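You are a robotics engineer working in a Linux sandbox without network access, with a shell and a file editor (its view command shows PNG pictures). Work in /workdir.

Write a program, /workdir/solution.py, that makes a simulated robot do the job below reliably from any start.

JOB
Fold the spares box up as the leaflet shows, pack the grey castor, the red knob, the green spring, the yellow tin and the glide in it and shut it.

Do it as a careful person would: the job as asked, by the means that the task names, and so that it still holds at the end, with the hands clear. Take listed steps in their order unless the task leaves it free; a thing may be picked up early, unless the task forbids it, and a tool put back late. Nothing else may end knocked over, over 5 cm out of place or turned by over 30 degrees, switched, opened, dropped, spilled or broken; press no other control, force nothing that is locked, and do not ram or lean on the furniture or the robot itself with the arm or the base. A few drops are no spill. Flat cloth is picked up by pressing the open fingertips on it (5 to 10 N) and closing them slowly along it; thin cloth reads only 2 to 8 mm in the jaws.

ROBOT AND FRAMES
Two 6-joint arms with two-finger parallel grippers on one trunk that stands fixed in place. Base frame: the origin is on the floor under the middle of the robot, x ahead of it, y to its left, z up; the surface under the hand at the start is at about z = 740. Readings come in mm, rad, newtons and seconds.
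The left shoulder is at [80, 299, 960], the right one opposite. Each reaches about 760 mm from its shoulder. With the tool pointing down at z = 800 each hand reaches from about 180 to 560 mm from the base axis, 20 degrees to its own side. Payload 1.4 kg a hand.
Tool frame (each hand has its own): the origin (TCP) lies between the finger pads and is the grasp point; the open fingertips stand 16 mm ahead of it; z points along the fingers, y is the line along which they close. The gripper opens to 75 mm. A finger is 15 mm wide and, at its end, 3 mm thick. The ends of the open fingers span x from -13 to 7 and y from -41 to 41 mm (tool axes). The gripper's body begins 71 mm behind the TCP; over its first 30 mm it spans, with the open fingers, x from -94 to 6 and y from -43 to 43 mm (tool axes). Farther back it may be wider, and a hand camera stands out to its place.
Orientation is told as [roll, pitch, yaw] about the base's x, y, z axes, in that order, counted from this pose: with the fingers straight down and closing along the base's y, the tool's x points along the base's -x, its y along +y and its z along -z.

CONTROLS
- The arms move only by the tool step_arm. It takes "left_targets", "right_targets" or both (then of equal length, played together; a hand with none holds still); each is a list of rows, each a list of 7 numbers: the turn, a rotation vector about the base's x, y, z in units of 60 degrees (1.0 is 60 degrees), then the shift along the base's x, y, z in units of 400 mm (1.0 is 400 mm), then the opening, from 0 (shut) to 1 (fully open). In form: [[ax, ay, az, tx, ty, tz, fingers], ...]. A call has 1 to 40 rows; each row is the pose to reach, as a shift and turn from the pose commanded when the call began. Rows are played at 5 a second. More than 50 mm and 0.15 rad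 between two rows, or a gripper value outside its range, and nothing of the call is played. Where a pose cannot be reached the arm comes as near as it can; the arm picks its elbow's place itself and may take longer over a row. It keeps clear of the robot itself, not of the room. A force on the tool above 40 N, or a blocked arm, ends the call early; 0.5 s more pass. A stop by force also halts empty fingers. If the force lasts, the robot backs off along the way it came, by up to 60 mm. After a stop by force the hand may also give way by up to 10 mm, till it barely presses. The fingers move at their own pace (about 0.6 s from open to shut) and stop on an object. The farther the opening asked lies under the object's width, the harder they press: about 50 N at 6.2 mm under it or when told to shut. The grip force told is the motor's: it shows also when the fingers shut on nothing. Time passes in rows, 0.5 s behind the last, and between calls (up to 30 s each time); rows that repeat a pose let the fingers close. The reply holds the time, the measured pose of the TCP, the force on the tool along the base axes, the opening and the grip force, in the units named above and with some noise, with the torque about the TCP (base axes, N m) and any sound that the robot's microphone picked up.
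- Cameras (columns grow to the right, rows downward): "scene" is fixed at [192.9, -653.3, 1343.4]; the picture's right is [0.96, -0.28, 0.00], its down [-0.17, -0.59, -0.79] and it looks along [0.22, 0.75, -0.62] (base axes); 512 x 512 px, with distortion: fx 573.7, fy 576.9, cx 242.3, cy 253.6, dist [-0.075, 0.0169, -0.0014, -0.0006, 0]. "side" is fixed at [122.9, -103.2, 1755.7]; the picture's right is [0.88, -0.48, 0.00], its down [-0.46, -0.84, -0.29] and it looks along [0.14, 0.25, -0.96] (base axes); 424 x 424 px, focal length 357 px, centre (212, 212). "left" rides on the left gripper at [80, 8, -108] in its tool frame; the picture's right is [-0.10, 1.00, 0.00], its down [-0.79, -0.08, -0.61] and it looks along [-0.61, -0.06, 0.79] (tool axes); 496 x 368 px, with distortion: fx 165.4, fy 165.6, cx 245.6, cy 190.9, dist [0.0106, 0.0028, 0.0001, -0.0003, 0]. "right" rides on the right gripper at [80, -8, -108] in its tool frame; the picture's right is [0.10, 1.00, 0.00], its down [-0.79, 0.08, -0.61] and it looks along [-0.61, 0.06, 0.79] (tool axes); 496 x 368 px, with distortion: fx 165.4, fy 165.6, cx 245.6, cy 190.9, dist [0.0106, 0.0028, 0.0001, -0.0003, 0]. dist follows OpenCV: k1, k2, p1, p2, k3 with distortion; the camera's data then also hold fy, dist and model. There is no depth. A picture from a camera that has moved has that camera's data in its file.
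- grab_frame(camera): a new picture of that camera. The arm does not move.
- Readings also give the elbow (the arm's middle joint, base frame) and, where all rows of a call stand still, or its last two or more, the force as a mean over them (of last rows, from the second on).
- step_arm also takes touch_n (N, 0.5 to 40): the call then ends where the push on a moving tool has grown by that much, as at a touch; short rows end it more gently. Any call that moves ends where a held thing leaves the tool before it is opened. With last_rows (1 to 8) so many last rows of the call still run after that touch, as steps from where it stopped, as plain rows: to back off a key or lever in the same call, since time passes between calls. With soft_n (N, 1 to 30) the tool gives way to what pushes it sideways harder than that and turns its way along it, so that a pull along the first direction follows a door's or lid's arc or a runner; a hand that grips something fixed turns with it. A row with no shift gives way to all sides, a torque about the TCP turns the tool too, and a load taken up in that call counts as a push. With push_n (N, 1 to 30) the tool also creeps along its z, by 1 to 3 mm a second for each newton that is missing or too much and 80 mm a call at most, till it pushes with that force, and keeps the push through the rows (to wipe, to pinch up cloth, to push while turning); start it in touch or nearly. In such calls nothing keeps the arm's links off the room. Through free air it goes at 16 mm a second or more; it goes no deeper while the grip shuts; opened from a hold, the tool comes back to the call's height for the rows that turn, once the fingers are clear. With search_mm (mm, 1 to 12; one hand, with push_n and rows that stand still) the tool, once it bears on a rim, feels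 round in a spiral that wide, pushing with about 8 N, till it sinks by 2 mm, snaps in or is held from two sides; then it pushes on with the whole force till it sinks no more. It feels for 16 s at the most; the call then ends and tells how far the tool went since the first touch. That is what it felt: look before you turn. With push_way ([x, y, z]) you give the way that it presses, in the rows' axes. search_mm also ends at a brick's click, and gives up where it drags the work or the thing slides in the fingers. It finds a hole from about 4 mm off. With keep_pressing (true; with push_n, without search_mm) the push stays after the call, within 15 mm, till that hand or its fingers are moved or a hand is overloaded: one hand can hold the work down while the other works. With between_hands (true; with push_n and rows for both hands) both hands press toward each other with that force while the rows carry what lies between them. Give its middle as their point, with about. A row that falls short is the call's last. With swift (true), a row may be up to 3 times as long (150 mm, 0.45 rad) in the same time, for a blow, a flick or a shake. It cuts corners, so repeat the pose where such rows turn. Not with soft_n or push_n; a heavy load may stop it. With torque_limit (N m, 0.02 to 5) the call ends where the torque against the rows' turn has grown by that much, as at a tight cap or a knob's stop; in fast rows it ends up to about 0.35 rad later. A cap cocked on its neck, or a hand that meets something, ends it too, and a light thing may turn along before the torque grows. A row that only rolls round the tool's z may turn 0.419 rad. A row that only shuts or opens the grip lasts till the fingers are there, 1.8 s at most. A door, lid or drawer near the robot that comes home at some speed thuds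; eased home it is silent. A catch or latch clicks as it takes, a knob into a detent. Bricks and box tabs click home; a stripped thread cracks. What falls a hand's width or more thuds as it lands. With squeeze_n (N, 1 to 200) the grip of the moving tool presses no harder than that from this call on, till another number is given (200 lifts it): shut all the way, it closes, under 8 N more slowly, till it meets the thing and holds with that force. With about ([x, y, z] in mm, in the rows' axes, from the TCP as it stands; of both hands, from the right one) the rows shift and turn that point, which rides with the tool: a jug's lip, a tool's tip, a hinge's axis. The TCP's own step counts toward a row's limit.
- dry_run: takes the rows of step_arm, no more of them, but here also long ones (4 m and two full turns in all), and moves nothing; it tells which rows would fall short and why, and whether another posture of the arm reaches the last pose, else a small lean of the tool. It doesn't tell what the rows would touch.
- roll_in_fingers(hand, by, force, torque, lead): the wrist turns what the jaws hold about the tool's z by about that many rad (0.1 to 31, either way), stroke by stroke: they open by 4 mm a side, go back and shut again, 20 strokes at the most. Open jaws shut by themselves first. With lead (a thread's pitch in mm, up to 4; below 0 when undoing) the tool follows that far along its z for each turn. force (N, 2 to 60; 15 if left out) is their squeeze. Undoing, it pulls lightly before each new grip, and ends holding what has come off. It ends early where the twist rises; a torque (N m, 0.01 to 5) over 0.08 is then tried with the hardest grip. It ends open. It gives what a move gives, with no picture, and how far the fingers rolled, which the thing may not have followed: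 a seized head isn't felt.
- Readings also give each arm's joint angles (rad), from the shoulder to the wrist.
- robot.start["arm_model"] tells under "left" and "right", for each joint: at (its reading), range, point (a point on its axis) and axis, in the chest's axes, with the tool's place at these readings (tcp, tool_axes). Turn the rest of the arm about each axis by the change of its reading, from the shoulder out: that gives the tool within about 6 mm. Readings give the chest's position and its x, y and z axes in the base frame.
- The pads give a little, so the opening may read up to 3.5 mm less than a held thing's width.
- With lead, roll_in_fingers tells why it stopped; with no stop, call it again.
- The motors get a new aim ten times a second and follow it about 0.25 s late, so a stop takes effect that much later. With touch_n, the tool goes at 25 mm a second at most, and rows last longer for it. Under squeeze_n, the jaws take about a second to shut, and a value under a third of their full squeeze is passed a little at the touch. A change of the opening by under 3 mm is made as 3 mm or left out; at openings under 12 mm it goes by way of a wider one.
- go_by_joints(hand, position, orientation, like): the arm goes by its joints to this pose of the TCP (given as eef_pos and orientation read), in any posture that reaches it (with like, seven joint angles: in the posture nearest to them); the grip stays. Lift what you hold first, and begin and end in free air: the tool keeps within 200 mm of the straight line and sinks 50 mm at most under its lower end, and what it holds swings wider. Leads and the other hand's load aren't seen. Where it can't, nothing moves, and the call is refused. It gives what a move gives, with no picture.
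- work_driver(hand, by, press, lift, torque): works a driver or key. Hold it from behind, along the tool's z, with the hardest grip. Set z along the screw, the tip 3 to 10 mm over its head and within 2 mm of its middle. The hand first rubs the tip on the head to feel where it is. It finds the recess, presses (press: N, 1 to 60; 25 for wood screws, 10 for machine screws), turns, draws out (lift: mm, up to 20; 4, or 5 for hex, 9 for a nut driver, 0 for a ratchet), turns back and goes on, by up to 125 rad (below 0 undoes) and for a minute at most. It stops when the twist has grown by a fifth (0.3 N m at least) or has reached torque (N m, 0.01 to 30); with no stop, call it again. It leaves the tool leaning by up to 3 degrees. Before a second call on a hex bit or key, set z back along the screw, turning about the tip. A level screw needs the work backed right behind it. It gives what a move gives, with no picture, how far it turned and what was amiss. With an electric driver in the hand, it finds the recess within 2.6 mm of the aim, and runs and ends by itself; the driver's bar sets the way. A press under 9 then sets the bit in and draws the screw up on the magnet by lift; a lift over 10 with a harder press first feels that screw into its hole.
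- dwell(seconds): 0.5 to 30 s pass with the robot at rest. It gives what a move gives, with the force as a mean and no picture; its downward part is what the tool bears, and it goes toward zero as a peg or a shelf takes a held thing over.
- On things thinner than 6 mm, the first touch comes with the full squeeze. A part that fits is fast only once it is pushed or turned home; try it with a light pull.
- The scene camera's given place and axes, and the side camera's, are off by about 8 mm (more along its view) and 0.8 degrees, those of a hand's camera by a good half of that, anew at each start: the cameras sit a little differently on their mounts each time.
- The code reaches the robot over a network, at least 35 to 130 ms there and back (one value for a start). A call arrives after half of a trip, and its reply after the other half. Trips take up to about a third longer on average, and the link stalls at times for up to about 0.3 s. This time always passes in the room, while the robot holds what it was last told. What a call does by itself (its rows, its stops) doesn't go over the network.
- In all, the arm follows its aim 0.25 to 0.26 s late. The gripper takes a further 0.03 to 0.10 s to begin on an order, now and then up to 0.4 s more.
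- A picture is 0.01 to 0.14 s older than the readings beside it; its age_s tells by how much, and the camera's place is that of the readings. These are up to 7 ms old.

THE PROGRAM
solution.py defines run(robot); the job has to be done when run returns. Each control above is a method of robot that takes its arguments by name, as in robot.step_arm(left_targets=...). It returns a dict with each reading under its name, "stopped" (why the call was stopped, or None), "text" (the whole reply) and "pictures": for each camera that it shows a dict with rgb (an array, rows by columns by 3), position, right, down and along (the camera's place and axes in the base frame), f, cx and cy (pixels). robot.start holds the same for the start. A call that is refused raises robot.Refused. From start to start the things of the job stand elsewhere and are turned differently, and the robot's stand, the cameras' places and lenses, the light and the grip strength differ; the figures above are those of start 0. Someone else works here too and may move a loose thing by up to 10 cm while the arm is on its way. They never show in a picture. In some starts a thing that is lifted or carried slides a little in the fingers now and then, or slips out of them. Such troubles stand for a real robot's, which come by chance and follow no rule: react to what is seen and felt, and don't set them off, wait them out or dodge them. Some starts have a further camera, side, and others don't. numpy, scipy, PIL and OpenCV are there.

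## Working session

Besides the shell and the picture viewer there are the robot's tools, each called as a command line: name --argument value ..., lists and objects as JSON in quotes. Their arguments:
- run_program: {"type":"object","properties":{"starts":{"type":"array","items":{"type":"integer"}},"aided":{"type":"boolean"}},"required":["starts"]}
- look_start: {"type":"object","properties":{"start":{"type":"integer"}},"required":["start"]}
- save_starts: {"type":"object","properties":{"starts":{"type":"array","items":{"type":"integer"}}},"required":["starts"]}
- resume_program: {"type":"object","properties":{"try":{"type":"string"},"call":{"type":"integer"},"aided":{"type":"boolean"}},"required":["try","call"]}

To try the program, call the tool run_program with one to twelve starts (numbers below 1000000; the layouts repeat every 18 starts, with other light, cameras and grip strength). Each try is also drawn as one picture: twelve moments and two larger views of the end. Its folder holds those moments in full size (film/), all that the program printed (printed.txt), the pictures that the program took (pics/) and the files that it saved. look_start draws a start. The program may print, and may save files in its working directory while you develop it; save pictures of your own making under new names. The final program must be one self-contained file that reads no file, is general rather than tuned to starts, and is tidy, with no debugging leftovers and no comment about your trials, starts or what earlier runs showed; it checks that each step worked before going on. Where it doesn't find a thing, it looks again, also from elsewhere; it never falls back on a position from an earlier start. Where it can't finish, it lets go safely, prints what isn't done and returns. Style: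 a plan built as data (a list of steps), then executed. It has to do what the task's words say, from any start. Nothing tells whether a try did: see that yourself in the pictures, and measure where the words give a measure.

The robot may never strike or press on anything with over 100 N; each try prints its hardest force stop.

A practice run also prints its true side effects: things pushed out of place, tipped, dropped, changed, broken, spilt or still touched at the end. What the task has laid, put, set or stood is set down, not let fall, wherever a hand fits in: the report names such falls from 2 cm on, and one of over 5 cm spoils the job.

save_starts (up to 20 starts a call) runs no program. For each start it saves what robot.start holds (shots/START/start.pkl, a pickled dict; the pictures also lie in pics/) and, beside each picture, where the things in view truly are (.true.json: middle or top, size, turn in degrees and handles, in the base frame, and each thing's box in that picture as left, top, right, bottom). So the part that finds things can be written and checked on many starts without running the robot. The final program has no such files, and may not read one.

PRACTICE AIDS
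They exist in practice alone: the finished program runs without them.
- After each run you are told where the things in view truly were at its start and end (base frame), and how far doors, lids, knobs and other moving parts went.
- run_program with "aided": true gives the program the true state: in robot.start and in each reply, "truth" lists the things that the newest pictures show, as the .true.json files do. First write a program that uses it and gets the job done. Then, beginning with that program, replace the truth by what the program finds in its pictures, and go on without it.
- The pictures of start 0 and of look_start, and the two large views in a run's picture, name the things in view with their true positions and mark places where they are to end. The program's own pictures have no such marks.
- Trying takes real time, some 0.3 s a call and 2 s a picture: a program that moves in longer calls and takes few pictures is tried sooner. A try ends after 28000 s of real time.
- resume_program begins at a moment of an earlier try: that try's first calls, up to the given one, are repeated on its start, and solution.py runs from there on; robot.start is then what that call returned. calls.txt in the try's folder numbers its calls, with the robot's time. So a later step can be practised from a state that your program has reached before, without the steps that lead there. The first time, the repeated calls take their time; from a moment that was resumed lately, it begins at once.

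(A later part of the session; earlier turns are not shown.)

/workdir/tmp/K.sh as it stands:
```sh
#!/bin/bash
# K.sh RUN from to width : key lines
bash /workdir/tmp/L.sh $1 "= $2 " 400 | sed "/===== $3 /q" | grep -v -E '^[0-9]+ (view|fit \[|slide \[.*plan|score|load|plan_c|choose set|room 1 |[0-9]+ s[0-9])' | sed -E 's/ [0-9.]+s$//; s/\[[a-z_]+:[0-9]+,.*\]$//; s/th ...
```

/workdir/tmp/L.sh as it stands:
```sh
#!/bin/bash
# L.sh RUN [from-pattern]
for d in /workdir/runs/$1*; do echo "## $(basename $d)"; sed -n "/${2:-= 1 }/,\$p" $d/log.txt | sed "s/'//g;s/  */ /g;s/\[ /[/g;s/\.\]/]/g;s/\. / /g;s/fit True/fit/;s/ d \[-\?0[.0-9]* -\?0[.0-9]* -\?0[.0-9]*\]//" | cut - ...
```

View /workdir/tmp/m.jpg

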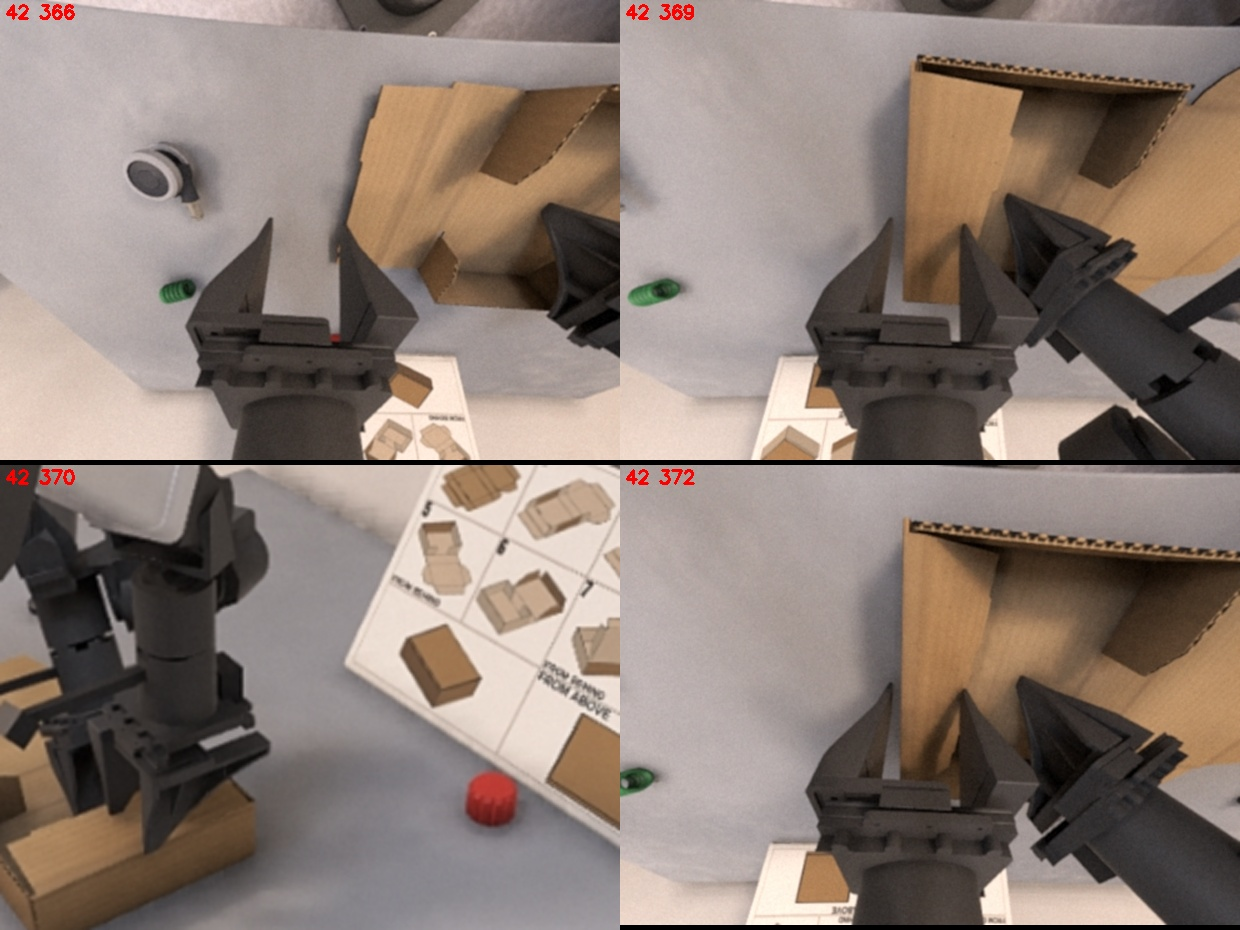

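```bash
cd /workdir; for s in 39 46; do bash tmp/K.sh 067_start$s 4 5 190 | head -48; done
```

```text
## 067_start39
265 ===== 4 raise the front and roll the inner wall in till its tabs click t=606
265 choose rolling_front 1.5 right [-20 1 0] [0 15 0 0 -28]
268 hold [-4 19 6] plan [0 15 4] w0.0 [0 0 -11] F [1 -3 -17] 
275 *over [-24 -61 60] plan [-20 -60 63] w52.0 [0 0 -4] F [1 1 -5] 408 -16 6.0 front=90 inner=14 Lbe=88 Lfe=90 Lside=89 Rbe=83 Rfe=90 top=74
278 *sunk [-24 -62 35] plan [-20 -60 39] w52.0 [0 0 -7] F [1 0 -7] 408 -16 6.0 front=90 inner=24 Lbe=88 Lfe=90 Lside=90 Rbe=83 Rfe=90 top=98
282 *sunk [-24 -62 5] plan [-20 -61 6] w36.5 [0 0 -8] F [-2 -1 -9] 408 -17 6.0 front=90 inner=50 Lbe=88 Lfe=90 Lside=90 Rbe=82 Rfe=90 top=98
285 *rolled [-25 -76 6] plan [-20 -74 15] w8.5 [0 0 0] F [-4 -2 6] 408 -17 6.0 front=90 inner=111 Lbe=88 Lfe=90 Lside=90 Rbe=82 Rfe=90 top=69
291 *eased [-25 -75 7] plan [-20 -74 7] w8.5 [0 0 -11] F [-1 0 -12] 408 -17 6.0 front=90 inner=111 Lbe=88 Lfe=90 Lside=90 Rbe=82 Rfe=90 top=69
294 choose holding 0.01 right [0 -71 90 0 0] None
300 *pressed [-4 -72 60] plan [0 -71 56] w0.0 [0 0 -19] F [0 -1 -24] 408 -17 6.0 front=52 inner=73 Lbe=88 Lfe=91 Lside=90 Rbe=78 Rfe=90 Rside=90 top=48
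301 choose holding 0.0 right [-50 -71 90 0 0] None
306 *pressed [-53 -72 60] plan [-50 -71 56] w0.0 [0 0 -19] F [0 0 -23] 408 -17 6.0 front=52 inner=72 Lbe=88 Lfe=90 Lside=90 Rfe=89 Rside=90 top=50
307 choose holding 0.02 right [50 -71 -90 0 0] None
313 *pressed [45 -68 60] plan [50 -71 56] w0.0 [0 0 -19] F [2 2 -25] 407 -17 6.0 front=52 inner=73 Lbe=88 Lfe=97 Lside=90 Rbe=78 Rfe=95 Rside=90 top=48
319 B 415 -15 5.8 Lbe=91 Lfe=91 Lside=89 Rbe=90 Rfe=87 Rside=92 front=45 inner=33 top=68
321 T 407 -17 6.0 inner=65 Lbe=88 Lfe=89 Lside=89 Rbe=78
321 choose rolling_front 1.02 right [0 1 0] [0 15 0 0 -28]
324 hold [-6 19 7] plan [0 15 4] w0.0 [0 0 -11] F [1 -3 -15] 
330 *over [-4 -60 60] plan [0 -60 63] w51.9 [0 0 -4] F [6 3 0] 407 -17 6.0 front=52 inner=64 Lbe=88 Lfe=88 Lside=89 Rbe=61 Rfe=87 top=55
333 *sunk [-2 -59 56] plan [0 -60 39] w51.9 [0 0 -7] F [-5 -1 -16] 407 -17 6.0 front=51 inner=65 Lbe=88 Lfe=88 Lside=90 Rbe=60 Rfe=87 top=56
336 *sunk [-3 -62 56] plan [0 -60 39] w51.8 [1 0 -11] F [-3 -2 -20] 407 -17 6.0 front=48 inner=63 Lbe=88 Lfe=87 Lside=90 Rbe=60 Rfe=87 top=58
339 *sunk [-1 -62 56] plan [0 -60 39] w51.8 [1 0 -15] F [-2 -1 -23] 407 -17 6.0 front=46 inner=64 Lbe=88 Lfe=87 Lside=90 Rbe=60 Rfe=87 top=58
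339 TROUBLE the fingers do not get down beside the front wall 
351 B 415 -16 5.8 Lbe=91 Lfe=91 Lside=90 Rbe=90 Rfe=87 Rside=92 front=46 inner=35 top=67
353 T 408 -17 6.0 inner=64 Lbe=88 Lfe=87 top=55
353 choose rolling_front 1.03 right [0 1 0] [0 15 0 0 -28]
356 hold [-5 19 6] plan [0 15 4] w0.0 [0 0 -11] F [4 -4 -17] 
362 *over [-4 -64 60] plan [0 -60 63] w52.2 [0 0 -4] F [3 2 -1] 407 -17 6.0 front=52 inner=62 Lbe=88 Lfe=88 Lside=89 Rbe=64 Rfe=87 top=55
365 *sunk [0 -64 54] plan [0 -60 39] w52.4 [1 0 -7] F [-4 0 -15] 407 -17 6.0 front=47 inner=61 Lbe=88 Lfe=87 Lside=90 Rbe=63 Rfe=87 top=60
368 *sunk [-1 -77 39] plan [0 -60 39] w52.2 [0 1 -11] F [-1 0 -8] 407 -17 6.0 front=10 inner=92 Lbe=88 Lfe=90 Lside=89 Rbe=61 Rfe=90 top=84
372 *sunk [-5 -73 8] plan [0 -61 6] w36.9 [1 1 -8] F [0 2 -11] 407 -17 6.0 inner=96 Lbe=88 Lfe=88 Lside=88 Rbe=60 Rfe=89 top=88
375 *rolled [-4 -77 15] plan [0 -74 15] w0.0 [0 0 0] F [2 0 1] 407 -17 6.0 front=15 inner=95 Lbe=88 Lfe=91 Lside=74 Rbe=60 Rfe=92 top=81
381 *eased [-4 -78 9] plan [0 -74 7] w0.0 [0 0 -11] F [2 1 -14] 407 -17 6.0 front=4 inner=96 Lbe=88 Lfe=88 Lside=74 Rbe=60 Rfe=89 top=88
384 choose holding 0.01 right [0 -71 90 0 0] None
390 *pressed [-26 -80 12] plan [0 -71 56] w0.0 [0 0 -19] F [-3 -2 -5] 406 -18 5.0 front=8 inner=99 Lbe=88 Lfe=88 Lside=70 Rfe=89 Rside=90 top=85
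391 choose holding 0.0 right [-50 -71 90 0 0] None
396 *pressed [-79 -83 15] plan [-50 -71 56] w0.0 [0 0 -19] F [0 0 -2] 370 -27 -2.0 front=16 inner=64 Lbe=88 Lfe=84 Lside=89 Rfe=86 Rside=89 top=54
397 choose holding 0.02 right [50 -71 -90 0 0] None
400 fit False [400] 0.10
400 TROUBLE the box is not where it was 
412 B 378 -26 -2.2 Lbe=91 Lfe=91 Lside=90 Rbe=90 Rfe=87 Rside=91 front=31 inner=35 top=68
414 T 370 -27 -2.0 Lbe=88 Lfe=84 Lside=89 Rbe=70 Rside=89
414 choose rolling_front 1.02 right [0 1 0] [0 15 0 0 -28]
417 hold [-6 18 6] plan [0 15 4] w0.0 [0 0 -11] F [3 -3 -15] 
423 *over [-8 -63 53] plan [0 -60 63] w51.9 [0 0 -4] F [-1 1 3] 370 -27 -2.0 front=21 inner=68 Lbe=88 Lfe=88 Lside=88 Rbe=60 Rfe=86 top=58
426 *sunk [-4 -61 29] plan [0 -60 39] w51.9 [1 0 -7] F [0 0 -3] 370 -27 -2.0 front=6 inner=86 Lbe=88 Lfe=88 Lside=88 Rbe=60 Rfe=86 top=70
430 *sunk [-5 -62 8] plan [0 -61 6] w38.6 [1 0 -8] F [3 1 -12] 370 -27 -2.0 inner=101 Lbe=88 Lfe=88 Lside=88 Rbe=60 Rfe=87 top=84
## 067_start46
265 ===== 4 raise the front and roll the inner wall in till its tabs click t=608
265 choose rolling_front 1.35 right [0 1 0] [0 15 0 0 -28]
268 hold [-4 18 6] plan [0 15 4] w0.0 [0 0 -11] F [0 -3 -17] 
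275 *over [-2 -60 63] plan [0 -60 63] w52.0 [0 0 -4] F [0 0 -4] 402 -46 8.0 front=90 inner=14 Lbe=89 Lfe=90 Lside=88 Rbe=72 Rfe=90 Rside=88 top=70
278 *sunk [-3 -61 37] plan [0 -60 39] w52.0 [0 0 -7] F [0 1 -7] 402 -46 8.0 front=90 inner=22 Lbe=89 Lfe=90 Lside=90 Rbe=70 Rfe=90 Rside=90 top=98
282 *sunk [-4 -62 5] plan [0 -61 6] w36.7 [0 0 -8] F [-2 -1 -8] 402 -46 8.0 front=90 inner=50 Lbe=89 Lfe=90 Lside=90 Rbe=70 Rfe=90 Rside=90 top=98
285 *rolled [-5 -75 6] plan [0 -74 15] w8.5 [0 0 0] F [-5 -2 6] 402 -45 8.0 front=90 inner=111 Lbe=88 Lfe=90 Lside=90 Rbe=69 Rfe=90 Rside=90 top=69
291 *eased [-4 -75 5] plan [0 -74 7] w8.5 [0 0 -11] F [0 -1 -12] 402 -45 8.0 front=90 inner=111 Lbe=88 Lfe=90 Lside=90 Rbe=69 Rfe=90 Rside=90 top=69
294 choose holding 0.0 right [0 -71 90 0 0] None
300 *pressed [-3 -71 58] plan [0 -71 56] w0.0 [0 0 -19] F [0 -2 -22] 402 -45 8.0 front=52 inner=71 Lbe=88 Lfe=89 Lside=90 Rbe=69 Rfe=89 Rside=90 top=50
301 choose holding 0.0 right [-50 -71 90 0 0] None
306 *pressed [-53 -71 59] plan [-50 -71 56] w0.0 [0 0 -19] F [0 0 -22] 402 -46 8.0 front=52 inner=71 Lbe=88 Lfe=90 Lside=90 Rfe=89 Rside=90 top=50
307 choose holding 0.0 right [50 -71 90 0 0] None
312 *pressed [47 -71 58] plan [50 -71 56] w0.0 [0 0 -19] F [2 0 -22] 402 -46 8.0 front=51 inner=70 Lbe=88 Lfe=90 Lside=90 Rbe=69 Rfe=88 Rside=90 top=51
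318 B 402 -50 7.7 Lbe=91 Lfe=91 Lside=88 Rbe=89 Rfe=86 Rside=90 front=45 inner=32 top=68
320 T 402 -46 8.0 front=51 inner=65 Lbe=88 Lfe=89 Lside=88 Rbe=69 Rside=88
320 choose rolling_front 1.33 right [0 1 0] [0 55 -45 0 -28]
323 hold [-6 59 7] plan [0 55 5] w0.0 [0 0 -11] F [2 -3 -16] 
329 *over [-3 -66 59] plan [0 -61 63] w52.1 [0 0 -4] F [2 3 0] 402 -46 8.0 front=73 inner=63 Lbe=88 Lfe=88 Lside=88 Rbe=69 Rfe=88 top=53
332 *sunk [0 -61 54] plan [0 -61 39] w52.1 [0 1 -7] F [1 1 -14] 402 -46 8.0 front=50 inner=64 Lbe=88 Lfe=86 Lside=89 Rbe=69 Rfe=86 top=56
335 *sunk [0 -60 55] plan [0 -61 39] w52.0 [0 1 -11] F [-4 -1 -19] 402 -46 8.0 front=49 inner=64 Lbe=88 Lfe=86 Lside=89 Rbe=69 Rfe=86 top=56
338 *sunk [-2 -59 55] plan [0 -61 39] w52.0 [0 1 -15] F [-2 0 -23] 402 -46 8.0 front=47 inner=64 Lbe=88 Lfe=86 Lside=89 Rbe=69 Rfe=86 top=56
338 TROUBLE the fingers do not get down beside the front wall 
350 B 402 -50 7.4 Lbe=91 Lfe=91 Lside=89 Rbe=89 Rfe=86 Rside=89 front=46 inner=39 top=70
352 T 402 -46 8.0 front=47 inner=64 Lbe=88 Lfe=86 Lside=88 Rfe=86 Rside=88 top=55
352 choose rolling_front 1.34 right [0 1 0] [0 15 0 0 -28]
355 hold [-7 19 6] plan [0 15 4] w0.0 [0 0 -11] F [2 -3 -16] 
361 *over [-1 -67 55] plan [0 -60 63] w51.7 [0 0 -4] F [0 2 2] 402 -46 8.0 front=73 inner=63 Lbe=88 Lfe=90 Lside=89 Rbe=68 Rfe=88 top=54
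364 *sunk [-1 -67 51] plan [0 -60 39] w51.7 [0 1 -7] F [2 2 -13] 402 -46 8.0 front=73 inner=64 Lbe=88 Lfe=88 Lside=89 Rbe=68 Rfe=88 top=54
367 *sunk [-2 -66 52] plan [0 -60 39] w51.9 [0 2 -11] F [1 3 -18] 402 -46 8.0 front=74 inner=64 Lbe=88 Lfe=88 Lside=88 Rbe=68 Rfe=88 top=54
370 *sunk [-2 -65 52] plan [0 -60 39] w51.7 [0 2 -15] F [-4 1 -22] 402 -46 8.0 front=74 inner=63 Lbe=88 Lfe=88 Lside=88 Rbe=68 Rfe=88 top=54
370 TROUBLE the fingers do not get down beside the front wall 
382 B 402 -51 7.4 Lbe=91 Lfe=91 Lside=90 Rbe=89 Rfe=86 Rside=90 front=53 inner=34 top=69
384 T 402 -46 8.0 front=52 inner=63 Lbe=88 Lfe=88 Lside=88 Rfe=87 Rside=88 top=53
384 choose rolling_front 1.33 right [0 1 0] [0 55 -45 0 -28]
387 hold [-6 59 7] plan [0 55 5] w0.0 [0 0 -11] F [2 -3 -16] 
393 *over [-3 -66 59] plan [0 -60 63] w52.4 [0 0 -4] F [2 0 0] 402 -46 8.0 front=52 inner=63 Lbe=88 Lfe=89 Lside=88 Rbe=70 Rfe=87 top=53
396 *sunk [-1 -62 54] plan [0 -60 39] w52.5 [0 1 -7] F [-3 -1 -15] 402 -46 8.0 front=48 inner=61 Lbe=88 Lfe=86 Lside=89 Rbe=70 Rfe=86 top=58
399 *sunk [-2 -76 29] plan [0 -60 39] w52.6 [0 1 -11] F [-1 1 -6] 402 -46 8.0 front=16 inner=89 Lbe=88 Lfe=94 Lside=89 Rbe=70 Rfe=94 top=80
403 *sunk [-5 -72 7] plan [0 -61 6] w36.0 [0 2 -8] F [0 2 -10] 402 -46 8.0 inner=97 Lbe=88 Lfe=89 Lside=88 Rbe=70 Rfe=87 top=87
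406 *rolled [-5 -78 14] plan [0 -74 15] w0.0 [0 0 0] F [-3 -2 1] 402 -46 8.0 front=15 inner=96 Lbe=88 Lfe=90 Lside=78 Rbe=70 Rfe=89 top=82
412 *eased [-4 -78 8] plan [0 -74 7] w0.0 [0 0 -11] F [2 0 -14] 402 -46 8.0 front=9 inner=97 Lbe=88 Lfe=89 Lside=78 Rbe=70 Rfe=87 top=86
415 choose holding 0.0 right [0 -71 90 0 0] None
418 fit False [418] 0.38
421 *pressed [-32 -79 14] plan [0 -71 56] w0.0 [0 0 -19] F [0 0 -4] 399 -47 7.0 front=15 inner=98 Lbe=88 Lfe=89 Lside=77 Rfe=87 Rside=77 top=84
422 choose holding 0.0 right [-50 -71 90 0 0] None
424 fit False [424] 0.41
```

```bash
cd /workdir; for s in 43 52; do bash tmp/K.sh 067_start$s 4 5 170 | tail -n +9| head -32; done; for s in 36 37 38 41 42 45 49 50; do bash tmp/K.sh 067_start$s 4 5 170 | grep -E "pressed|^[0-9]+ T"; done
```

```text
329 *eased [-1 -75 6] plan [0 -74 7] w8.8 [0 0 -11] F [2 1 -13] 404 -11 0.0 front=90 inner=110 Lbe=88 Lfe=90 Lside=89 Rbe=66 Rfe=90 top=70
332 choose holding 0.0 right [0 -71 90 0 0] None
338 *pressed [-1 -71 59] plan [0 -71 56] w0.0 [0 0 -19] F [0 -2 -25] 404 -11 0.0 front=90 inner=108 Lbe=88 Lfe=90 Lside=89 Rbe=69 Rfe=90 Rside=90 top=70
339 choose holding 0.0 right [-50 -71 90 0 0] None
344 *pressed [-51 -71 60] plan [-50 -71 56] w0.0 [0 0 -19] F [0 -1 -24] 404 -11 0.0 front=90 inner=108 Lbe=88 Lfe=90 Lside=89 Rfe=90 Rside=89 top=70
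345 choose holding 0.02 right [50 -71 90 0 0] None
350 *pressed [52 -71 60] plan [50 -71 56] w0.0 [0 0 -19] F [2 0 -25] 404 -11 0.0 front=90 inner=107 Lbe=88 Lfe=90 Lside=89 Rbe=69 Rfe=90 Rside=89 top=70
356 B 405 -15 -0.2 Lbe=91 Lfe=91 Lside=88 Rbe=88 Rfe=86 Rside=91 front=89 inner=90 top=90
358 T 404 -11 0.0 inner=108 Lbe=88 Lfe=90 Lside=89 Rbe=69 top=70
358 choose rolling_front 0.87 right [0 1 0] [0 15 0 0 -28]
361 hold [-7 18 5] plan [0 15 4] w0.0 [0 0 -11] F [2 -3 -16] 
367 *over [3 -66 28] plan [0 -68 31] w40.1 [0 0 0] F [-2 -1 -2] 404 -11 0.0 front=90 inner=108 Lbe=88 Lfe=90 Lside=89 Rbe=64 Rside=89 top=70
370 *rolled [2 -73 12] plan [0 -74 15] w8.2 [0 0 0] F [-3 -3 1] 404 -11 0.0 front=90 inner=112 Lbe=88 Lfe=90 Lside=89 Rbe=64 Rside=89 top=68
372 !! None [heard: click, click]
376 *eased [2 -73 5] plan [0 -74 7] w9.2 [0 0 -11] F [-1 0 -14] 404 -11 0.0 front=90 inner=99 Lbe=88 Lfe=90 Lside=89 Rbe=64 Rside=89 top=81
379 choose holding 0.0 right [0 -71 90 0 0] None
385 *pressed [-1 -70 58] plan [0 -71 56] w0.0 [0 0 -19] F [-1 -1 -24] 404 -11 0.0 front=90 inner=89 Lbe=88 Lfe=90 Lside=89 Rbe=69 Rside=90 top=90
391 B 406 -15 -0.1 Lbe=91 Lfe=91 Lside=88 Rbe=88 Rfe=86 Rside=92 front=89 inner=90 top=90
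393 T 404 -11 0.0 inner=89 Lbe=88 Lside=89 Rbe=69 top=90
393 ===== 5 fold the wings up t=790
317 shift [399 -37 -8] [405 -15 7]
317 choose dragging 0.0 right [1 0 -1 0] None
324 *dragged [-107 1 30] plan [-99 0 34] w2.0 [0 0 0] F [-2 -4 -4] 394 -13 8.0 inner=2 Lbe=88 Lfe=86 Lside=84 Rbe=84 Rfe=87 top=8
326 room 5 403,-36,-7:inf 405,-15,0:inf 405,-15,-7:2.6 405,-15,7:1.3* 397,-12,7:1.3
326 choose rolling_front 1.3 right [20 1 0] [0 15 0 0 -28]
326 route left None
330 hold [-5 18 5] plan [0 15 4] w0.0 [0 0 -11] F [1 -4 -14] 
337 *over [9 -65 59] plan [20 -60 63] w51.9 [0 0 -4] F [0 1 -6] 394 -13 8.0 front=91 inner=17 Lbe=88 Lfe=98 Lside=87 Rbe=67 Rfe=93 top=75
340 *sunk [11 -59 26] plan [20 -60 39] w52.1 [1 1 -7] F [3 2 -5] 394 -13 8.0 front=90 inner=31 Lbe=88 Lfe=93 Lside=90 Rbe=63 Rfe=92 top=98
342 !! stopped in row 4 (right hand): the held thing left the tool; 
345 *sunk [9 -61 5] plan [20 -61 6] w36.7 [1 0 -8] F [5 0 -10] 393 -14 8.0 front=90 inner=50 Lbe=88 Lfe=90 Lside=90 Rbe=67 Rfe=90 top=97
348 *rolled [10 -75 5] plan [20 -74 15] w8.5 [0 0 0] F [-5 -2 4] 393 -13 8.0 front=90 inner=111 Lbe=88 Lfe=90 Lside=90 Rbe=66 Rfe=90 top=69
354 *eased [9 -75 6] plan [20 -74 7] w8.5 [0 0 -11] F [-2 -2 -14] 393 -13 8.0 front=90 inner=111 Lbe=88 Lfe=90 Lside=89 Rbe=66 Rfe=90 top=69
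357 choose holding 0.0 right [0 -71 90 0 0] None
363 *pressed [0 -75 61] plan [0 -71 56] w0.0 [0 0 -19] F [1 0 -26] 393 -13 8.0 front=90 inner=107 Lbe=88 Lfe=90 Lside=89 Rbe=67 Rfe=90 Rside=90 top=70
364 choose holding 0.0 right [-50 -71 90 0 0] None
369 *pressed [-52 -75 60] plan [-50 -71 56] w0.0 [0 0 -19] F [0 -1 -26] 393 -13 8.0 front=90 inner=107 Lbe=88 Lfe=90 Lside=89 Rfe=90 Rside=90 top=71
370 choose holding 0.02 right [50 -71 -90 0 0] None
376 *pressed [49 -73 61] plan [50 -71 56] w0.0 [0 0 -19] F [2 4 -26] 393 -13 8.0 front=90 inner=107 Lbe=88 Lfe=90 Lside=89 Rbe=67 Rfe=90 Rside=90 top=71
382 B 397 -13 8.4 Lbe=91 Lfe=87 Lside=88 Rbe=87 Rfe=88 Rside=92 front=89 inner=90 top=90
384 T 393 -13 8.0 front=90 inner=107 Lbe=88 Lside=89 Rbe=67 top=70
384 choose rolling_front 0.86 right [0 1 0] [0 15 0 0 -28]
387 hold [-5 22 5] plan [0 15 4] w0.0 [0 0 -11] F [2 -5 -19] 
393 *over [2 -68 29] plan [0 -68 31] w40.0 [0 0 0] F [0 1 -2] 393 -13 8.0 front=90 inner=107 Lbe=88 Lfe=90 Lside=89 Rbe=66 Rside=90 top=70
396 *rolled [2 -75 15] plan [0 -74 15] w8.2 [0 0 0] F [-7 -4 0] 393 -13 8.0 front=90 inner=111 Lbe=88 Lfe=90 Lside=88 Rbe=66 Rside=88 top=69
398 !! None [heard: click, click]
402 *eased [1 -75 5] plan [0 -74 7] w9.3 [0 0 -11] F [-3 -1 -13] 393 -13 8.0 front=90 inner=99 Lbe=88 Lfe=90 Lside=89 Rbe=65 Rside=89 top=81
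405 choose holding 0.0 right [0 -71 90 0 0] None
411 *pressed [-2 -73 59] plan [0 -71 56] w0.0 [0 0 -19] F [0 -1 -23] 393 -13 8.0 front=90 inner=90 Lbe=88 Lfe=90 Lside=89 Rbe=67 Rside=89 top=89
417 B 398 -13 8.4 Lbe=91 Lfe=87 Lside=88 Rbe=87 Rfe=88 Rside=91 front=88 inner=90 top=90
419 T 393 -13 8.0 front=90 inner=90 Lbe=88 Lside=89 Rbe=67 top=89
419 ===== 5 fold the wings up t=878
345 *pressed [-2 -71 57] plan [0 -71 56] w0.0 [0 0 -19] F [0 -3 -22] 414 -9 7.0 front=90 inner=89 Lbe=88 Lfe=90 Lside=90 Rbe=77 Rfe=90 Rside=90 top=90
353 T 414 -9 7.0 front=90 inner=89 Lbe=88 Lside=90 Rbe=77 Rside=90 top=90
346 *pressed [-9 -74 58] plan [0 -71 56] w0.0 [0 0 -19] F [1 -1 -25] 398 -85 8.0 front=90 inner=90 Lbe=83 Lfe=90 Lside=90 Rbe=88 Rfe=90 Rside=90 top=90
354 T 398 -85 8.0 front=90 inner=90 Lbe=83 Lside=90 Rbe=88 Rside=90 top=90
321 *pressed [-4 -72 59] plan [0 -71 56] w0.0 [0 0 -19] F [1 -1 -23] 396 -17 7.0 front=90 inner=88 Lbe=88 Lfe=90 Lside=90 Rbe=80 Rfe=90 Rside=90 top=91
329 T 396 -17 7.0 front=90 inner=88 Lbe=88 Lside=90 Rbe=80 Rside=90 top=91
341 *pressed [-4 -71 58] plan [0 -71 56] w0.0 [0 0 -19] F [0 -1 -23] 394 -7 6.0 front=90 inner=89 Lbe=88 Lfe=90 Lside=90 Rbe=74 Rfe=90 Rside=90 top=90
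349 T 394 -7 6.0 front=90 inner=89 Lbe=88 Lfe=90 Lside=90 Rbe=74 Rside=90 top=90
395 *pressed [-4 -72 59] plan [0 -71 56] w0.0 [0 0 -19] F [-1 -2 -22] 407 -43 -3.0 front=90 inner=89 Lbe=88 Lfe=90 Lside=89 Rbe=66 Rfe=90 Rside=89 top=90
403 T 407 -43 -3.0 inner=89 Lbe=88 Lfe=90 Lside=89 Rbe=66 top=90
372 *pressed [-2 -73 58] plan [0 -71 56] w0.0 [0 0 -19] F [4 2 -24] 414 23 -3.0 front=90 inner=89 Lbe=88 Lfe=90 Lside=90 Rbe=68 Rfe=90 Rside=90 top=90
380 T 414 23 -3.0 inner=89 Lbe=88 Lside=90 Rbe=68 Rside=90 top=90
326 *pressed [-3 -71 59] plan [0 -71 56] w0.0 [0 0 -19] F [-1 -1 -22] 405 -18 -5.0 front=90 inner=89 Lbe=88 Lfe=90 Lside=90 Rbe=69 Rfe=90 Rside=89 top=90
334 T 405 -18 -5.0 front=90 inner=89 Lbe=88 Lside=90 Rbe=69 Rside=89 top=90
317 *pressed [2 -70 57] plan [0 -71 56] w0.0 [0 0 -19] F [-1 -1 -23] 402 60 167.0 front=90 inner=89 Lbe=87 Lfe=90 Lside=90 Rbe=88 Rfe=90 Rside=90 top=90
325 T 403 60 167.0 front=90 inner=89 Lbe=87 Lside=90 Rbe=88 Rside=90 top=90
```

```bash
cd /workdir; for s in 36 41; do bash tmp/K.sh 067_start$s 5 6 150 | cut -c1-150 | sed 's/Lbe=.. //;s/Lfe=.. //;s/Rbe=.. //;s/Rfe=.. //;s/Lside=.. //;s/Rside=.. //;s/front=.. //;s/inner=.. //' | head -75; done
```

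```text
## 067_start36
353 ===== 5 fold the wings up t=763
353 pick right wing 411,-10,7:3.0
353 choose cracking 0.05 left [217 1 0 47] None
356 touch [67 217 5] plan [67 217 3] w74.6 [0 0 -8] F [3 -1 -10] 
357 gripped [69 218 5] plan [67 217 3] w68.7 [-4 0 -19] F [-6 1 -20] 
365 B 413 -10 6.8 Rwing=18 top=90
367 T 416 -8 7.0 top=90
367 pick right wing 413,-10,7:3.0
367 choose folding_over 3.0 left [217 60 0 0] [-60 142 135 0 0]
370 hold [-62 139 4] plan [-60 142 3] w0.0 [0 0 -11] F [1 1 -14] 
383 *driven [116 216 32] plan [116 217 32] w0.0 [-7 0 2] F [-12 1 2] 416 -8 7.0 Rwing=70
383 drive 11 -> 69 of 69 10 calls
395 *driven [61 217 10] plan [60 217 10] w0.0 [-3 0 -2] F [-4 0 -3] 416 -8 7.0 Rwing=172 Rside=90
395 drive 32 -> 169 of 169 12 calls
404 B 413 -10 6.9 Rwing=92 top=90
406 T 416 -8 7.0 Rwing=91
406 shift [413 -10 7] [405 -15 -7]
406 choose dragging 0.0 right [1 0 -1 0] None
413 *dragged [-96 -1 35] plan [-97 0 34] w2.0 [0 0 0] F [1 2 -2] 408 -14 -6.0 top=90
415 room 6 413,-10,7:5.0 405,-15,0:3.4 405,-15,7:6.8 405,-15,-7:3.2 405,25,0:3.7 405,-15,-7:3.2
415 pick left wing 413,-10,7:5.0 405,-15,0:3.4 405,-15,7:6.8 405,-15,-7:3.2
415 choose cracking 0.43 left [-217 1 0 37] None
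419 touch [-69 218 5] plan [-67 217 3] w74.5 [0 0 -8] F [0 -2 -13] 
420 gripped [-69 217 5] plan [-67 217 3] w66.8 [4 0 -19] F [6 -2 -22] 
427 B 404 -16 -7.0 Lwing=17 Rwing=92 top=90
429 T 408 -14 -7.0 Lwing=18 top=90
429 pick left wing 404,-16,-7:3.0
429 choose folding_over 3.0 right [-197.3 -90 -12 -20 ] [0 260 0 20 -28]
432 hold [-8 260 8] plan [0 260 6] w0.0 [0 0 -11] F [3 -1 -15] 
441 *driven [-109 197 36] plan [-114 197 33] w0.0 [5 0 2] F [6 7 2] 408 -14 -6.0 Lwing=75 Rwing=91 Rside=90
441 drive 12 -> 70 of 70 6 calls
447 *driven [-54 188 8] plan [-68 197 25] w0.0 [4 2 -6] F [6 11 -2] 408 -14 -6.0 Lwing=54 Rwing=91 Rside=90
447 drive 32 -> 169 of 169 6 calls
455 B 405 -16 -6.8 Lwing=51 Rwing=93 top=90
457 T 408 -14 -6.0 Lwing=54 Rwing=91
457 pick left wing 405,-16,-7:2.3
457 choose folding_over 2.33 right [-226.8 0 0 -20 ] [0 260 0 20 -28]
460 hold [-8 260 8] plan [0 260 6] w0.0 [0 0 -11] F [1 -1 -14] 
470 *driven [-55 214 6] plan [-66 227 22] w0.0 [3 2 -6] F [5 11 -4] 408 -14 -6.0 Lwing=54 Rwing=91 Rside=90
470 drive 53 -> 169 of 169 6 calls
478 B 405 -16 -6.7 Lwing=53 Rwing=92 top=90
480 T 408 -14 -6.0 Lwing=54 Rwing=91
480 pick left wing 405,-16,-7:2.3
480 choose folding_over 2.3 right [-226.8 0 0 -20 ] [0 260 0 20 -28]
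483 hold [-8 260 8] plan [0 260 6] w0.0 [0 0 -11] F [2 -1 -15] 
493 *driven [-55 213 6] plan [-67 227 24] w0.0 [4 2 -6] F [3 4 -3] 408 -14 -6.0 Lwing=54 Rwing=91 Rside=90
493 drive 54 -> 169 of 169 6 calls
501 B 405 -16 -6.8 Lwing=54 Rwing=92 top=91
503 T 408 -14 -6.0 Lwing=54 Rwing=91
503 pick left wing 405,-16,-7:2.3
503 choose folding_over 2.3 right [-226.8 0 0 -20 ] [0 260 0 20 -28]
506 hold [-9 260 7] plan [0 260 6] w0.0 [0 0 -11] F [3 -1 -15] 
516 *driven [-55 213 6] plan [-67 227 24] w0.0 [3 2 -6] F [5 9 -2] 408 -15 -6.0 Lwing=54 Rwing=91 Rside=90
516 drive 54 -> 168 of 168 6 calls
524 B 405 -17 -6.7 Lwing=54 Rwing=92 top=91
526 T 408 -15 -6.0 Lwing=54 Rwing=91
526 pick left wing 405,-17,-7:2.3
526 choose folding_over 2.31 right [-226.8 0 0 -20 ] [0 260 0 20 -28]
529 hold [-8 260 7] plan [0 260 6] w0.0 [0 0 -11] F [1 -1 -15] 
539 *driven [-54 215 6] plan [-66 227 22] w0.0 [3 2 -6] F [0 -1 -2] 408 -15 -6.0 Lwing=54 Rwing=91 Rside=90
539 drive 54 -> 168 of 168 6 calls
547 B 405 -17 -6.7 Lwing=54 Rwing=92 top=91
549 T 408 -15 -6.0 Lwing=54 Rwing=91
549 pick left wing 405,-17,-7:2.3
549 choose folding_over 2.31 right [-226.8 0 0 -20 ] [0 260 0 20 -28]
552 hold [-8 260 8] plan [0 260 6] w0.0 [0 0 -11] F [1 -1 -15] 
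562 *driven [-54 214 6] plan [-66 227 22] w0.0 [4 2 -6] F [3 6 -4] 408 -15 -6.0 Lwing=54 Rwing=91 Rside=90
562 drive 54 -> 168 of 168 6 calls
570 B 405 -17 -6.7 Lwing=54 Rwing=92 top=91
572 T 408 -15 -6.0 Lwing=54 Rwing=91
572 pick left wing 405,-17,-7:2.3
572 choose folding_over 2.31 right [-226.8 0 0 -20 ] [0 260 0 20 -28]
575 hold [-8 260 8] plan [0 260 6] w0.0 [0 0 -11] F [1 -1 -14] 
585 *driven [-56 215 7] plan [-67 227 24] w0.0 [4 2 -6] F [0 -3 -2] 408 -15 -6.0 Lwing=54 Rwing=91 Rside=90
## 067_start41
349 ===== 5 fold the wings up t=728
349 room 4 401,-10,6:3.7 405,-15,0:inf 405,-15,7:3.7 405,25,0:inf
349 pick right wing 401,-10,6:3.7 405,-15,0:inf 405,-15,7:3.7 405,25,0:inf
349 choose cracking 0.11 left [217 1 0 47] None
352 touch [66 216 6] plan [67 217 3] w74.8 [0 0 -8] F [2 0 -11] 
353 gripped [67 217 6] plan [67 217 3] w68.9 [-4 0 -19] F [-7 2 -23] 
361 B 403 -9 5.7 Rwing=12 top=90
363 T 395 -7 6.0 top=90
363 room 6 403,-9,6:3.9 405,-15,0:6.4 405,-15,7:3.6 405,25,0:inf 405,-55,0:5.5 405,25,7:5.6
363 pick right wing 403,-9,6:3.9 405,-15,0:6.4 405,-15,7:3.6 405,25,0:inf
363 choose folding_over 3.85 left [197.3 -60 0 -20 ] [-60 142 135 0 0]
366 hold [-63 138 4] plan [-60 142 3] w0.0 [0 0 -11] F [0 -2 -15] 
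381 *driven [113 197 38] plan [116 197 37] w0.0 [-9 0 4] F [-4 -2 -1] 395 -7 6.0 Rwing=71
381 drive 6 -> 69 of 69 12 calls
392 *driven [61 197 11] plan [60 197 12] w0.0 [-3 0 -3] F [-6 -1 -6] 395 -7 6.0 Rwing=172 Rside=90
392 drive 32 -> 169 of 169 11 calls
400 B 403 -8 5.8 Rwing=90 top=90
402 T 395 -7 6.0 Rwing=90
402 shift [403 -8 6] [405 -15 -7]
402 choose dragging 0.0 right [1 0 -1 0] None
409 *dragged [-98 -1 33] plan [-97 0 34] w2.0 [0 0 0] F [1 3 -1] 395 -14 -7.0 top=90
411 room 6 403,-8,6:7.2 405,-15,0:4.2 405,-15,7:7.4 405,-15,-7:3.2 405,25,0:4.7 403,-15,-7:3.2
411 pick left wing 403,-8,6:7.2 405,-15,0:4.2 405,-15,7:7.4 405,-15,-7:3.2
411 choose cracking 0.44 left [-217 1 0 37] None
415 touch [-69 216 4] plan [-67 217 3] w74.9 [0 0 -8] F [-1 -1 -14] 
416 !! stopped in row 5 (left hand): the force on the tool passed its limit at 40 N (the readings (left, array([0, -1, 1]), [0.17, 0.4, 0.0, 2.37, 0.4
416 TROUBLE a move was cut short: stopped in row 5 (left hand): the force on the t 
429 B 408 -19 -7.9 Rwing=91 top=90
431 T 400 -17 -8.0 top=90
431 pick left wing 408,-19,-8:3.2
431 choose cracking 0.46 left [-217 1 0 37] None
435 touch [-71 217 4] plan [-67 217 3] w74.9 [0 0 -8] F [0 -1 -17] 
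436 gripped [-69 216 4] plan [-67 217 3] w65.3 [4 0 -19] F [5 -2 -25] 
444 B 408 -20 -8.2 Lwing=15 Rwing=91 top=90
446 T 401 -17 -8.0 Lwing=15 top=90
446 pick left wing 408,-20,-8:3.0
446 choose folding_over 2.98 right [-197.3 -90 -12 -20 ] [0 260 0 20 -28]
449 hold [-7 259 7] plan [0 260 6] w0.0 [0 0 -11] F [2 -2 -17] 
458 *driven [-113 196 36] plan [-113 197 34] w0.0 [4 0 1] F [5 3 1] 401 -17 -8.0 Lwing=68 Rwing=90
458 drive 9 -> 69 of 69 6 calls
464 *driven [-56 188 8] plan [-69 197 26] w0.0 [4 2 -6] F [2 6 -1] 401 -17 -8.0 Lwing=50 Rwing=90 Rside=90
464 drive 32 -> 169 of 169 6 calls
472 B 409 -20 -8.1 Lwing=43 Rwing=91 top=90
474 T 401 -17 -8.0 Lwing=50 Rwing=90 Rside=90
474 pick left wing 409,-20,-8:2.1
474 choose folding_over 2.14 right [-217 0 0 -20] [0 230 0 20 -28]
477 hold [-7 231 7] plan [0 230 6] w0.0 [0 0 -11] F [2 -3 -18] 
487 *driven [-56 203 6] plan [-66 217 23] w0.0 [3 2 -6] F [4 6 -2] 401 -18 -8.0 Lwing=51 Rwing=90 Rside=90
487 drive 47 -> 169 of 169 6 calls
495 B 409 -20 -8.0 Lwing=49 Rwing=92 top=90
497 T 401 -18 -8.0 Lwing=51 Rwing=90 Rside=90
497 pick left wing 409,-20,-8:2.0
497 choose folding_over 2.04 right [-217 0 0 -20] [0 230 0 20 -28]
500 hold [-8 229 7] plan [0 230 6] w0.0 [0 0 -11] F [3 -3 -18] 
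510 *driven [-56 204 5] plan [-68 217 24] w0.0 [4 2 -6] F [5 10 -2] 401 -18 -8.0 Lwing=51 Rwing=90 Rside=90
510 drive 51 -> 169 of 169 6 calls
518 B 409 -21 -8.0 Lwing=49 Rwing=92 top=90
520 T 401 -18 -8.0 Lwing=51 Rwing=90
520 pick left wing 409,-21,-8:2.0
520 choose folding_over 2.03 right [-217 0 0 -20] [0 230 0 20 -28]
523 hold [-8 229 7] plan [0 230 6] w0.0 [0 0 -11] F [2 -2 -17] 
533 *driven [-56 204 6] plan [-67 217 24] w0.0 [4 2 -6] F [4 10 -3] 401 -18 -8.0 Lwing=52 Rwing=90 Rside=90
533 drive 51 -> 168 of 168 6 calls
541 B 409 -21 -8.1 Lwing=50 Rwing=92 top=90
543 T 401 -18 -8.0 Lwing=52 Rwing=90
543 pick left wing 409,-21,-8:2.0
543 choose folding_over 2.03 right [-217 0 0 -20] [0 230 0 20 -28]
546 hold [-8 231 7] plan [0 230 6] w0.0 [0 0 -11] F [2 -3 -16] 
556 *driven [-55 203 6] plan [-68 217 25] w0.0 [4 2 -6] F [2 6 -1] 401 -18 -8.0 Lwing=52 Rwing=90 Rside=90
556 drive 51 -> 168 of 168 6 calls
564 B 409 -21 -8.1 Lwing=52 Rwing=92 top=90
566 T 401 -18 -8.0 Lwing=52 Rwing=90
566 pick left wing 409,-21,-8:2.0
566 choose folding_over 2.01 right [-217 0 0 -20] [0 230 0 20 -28]
```

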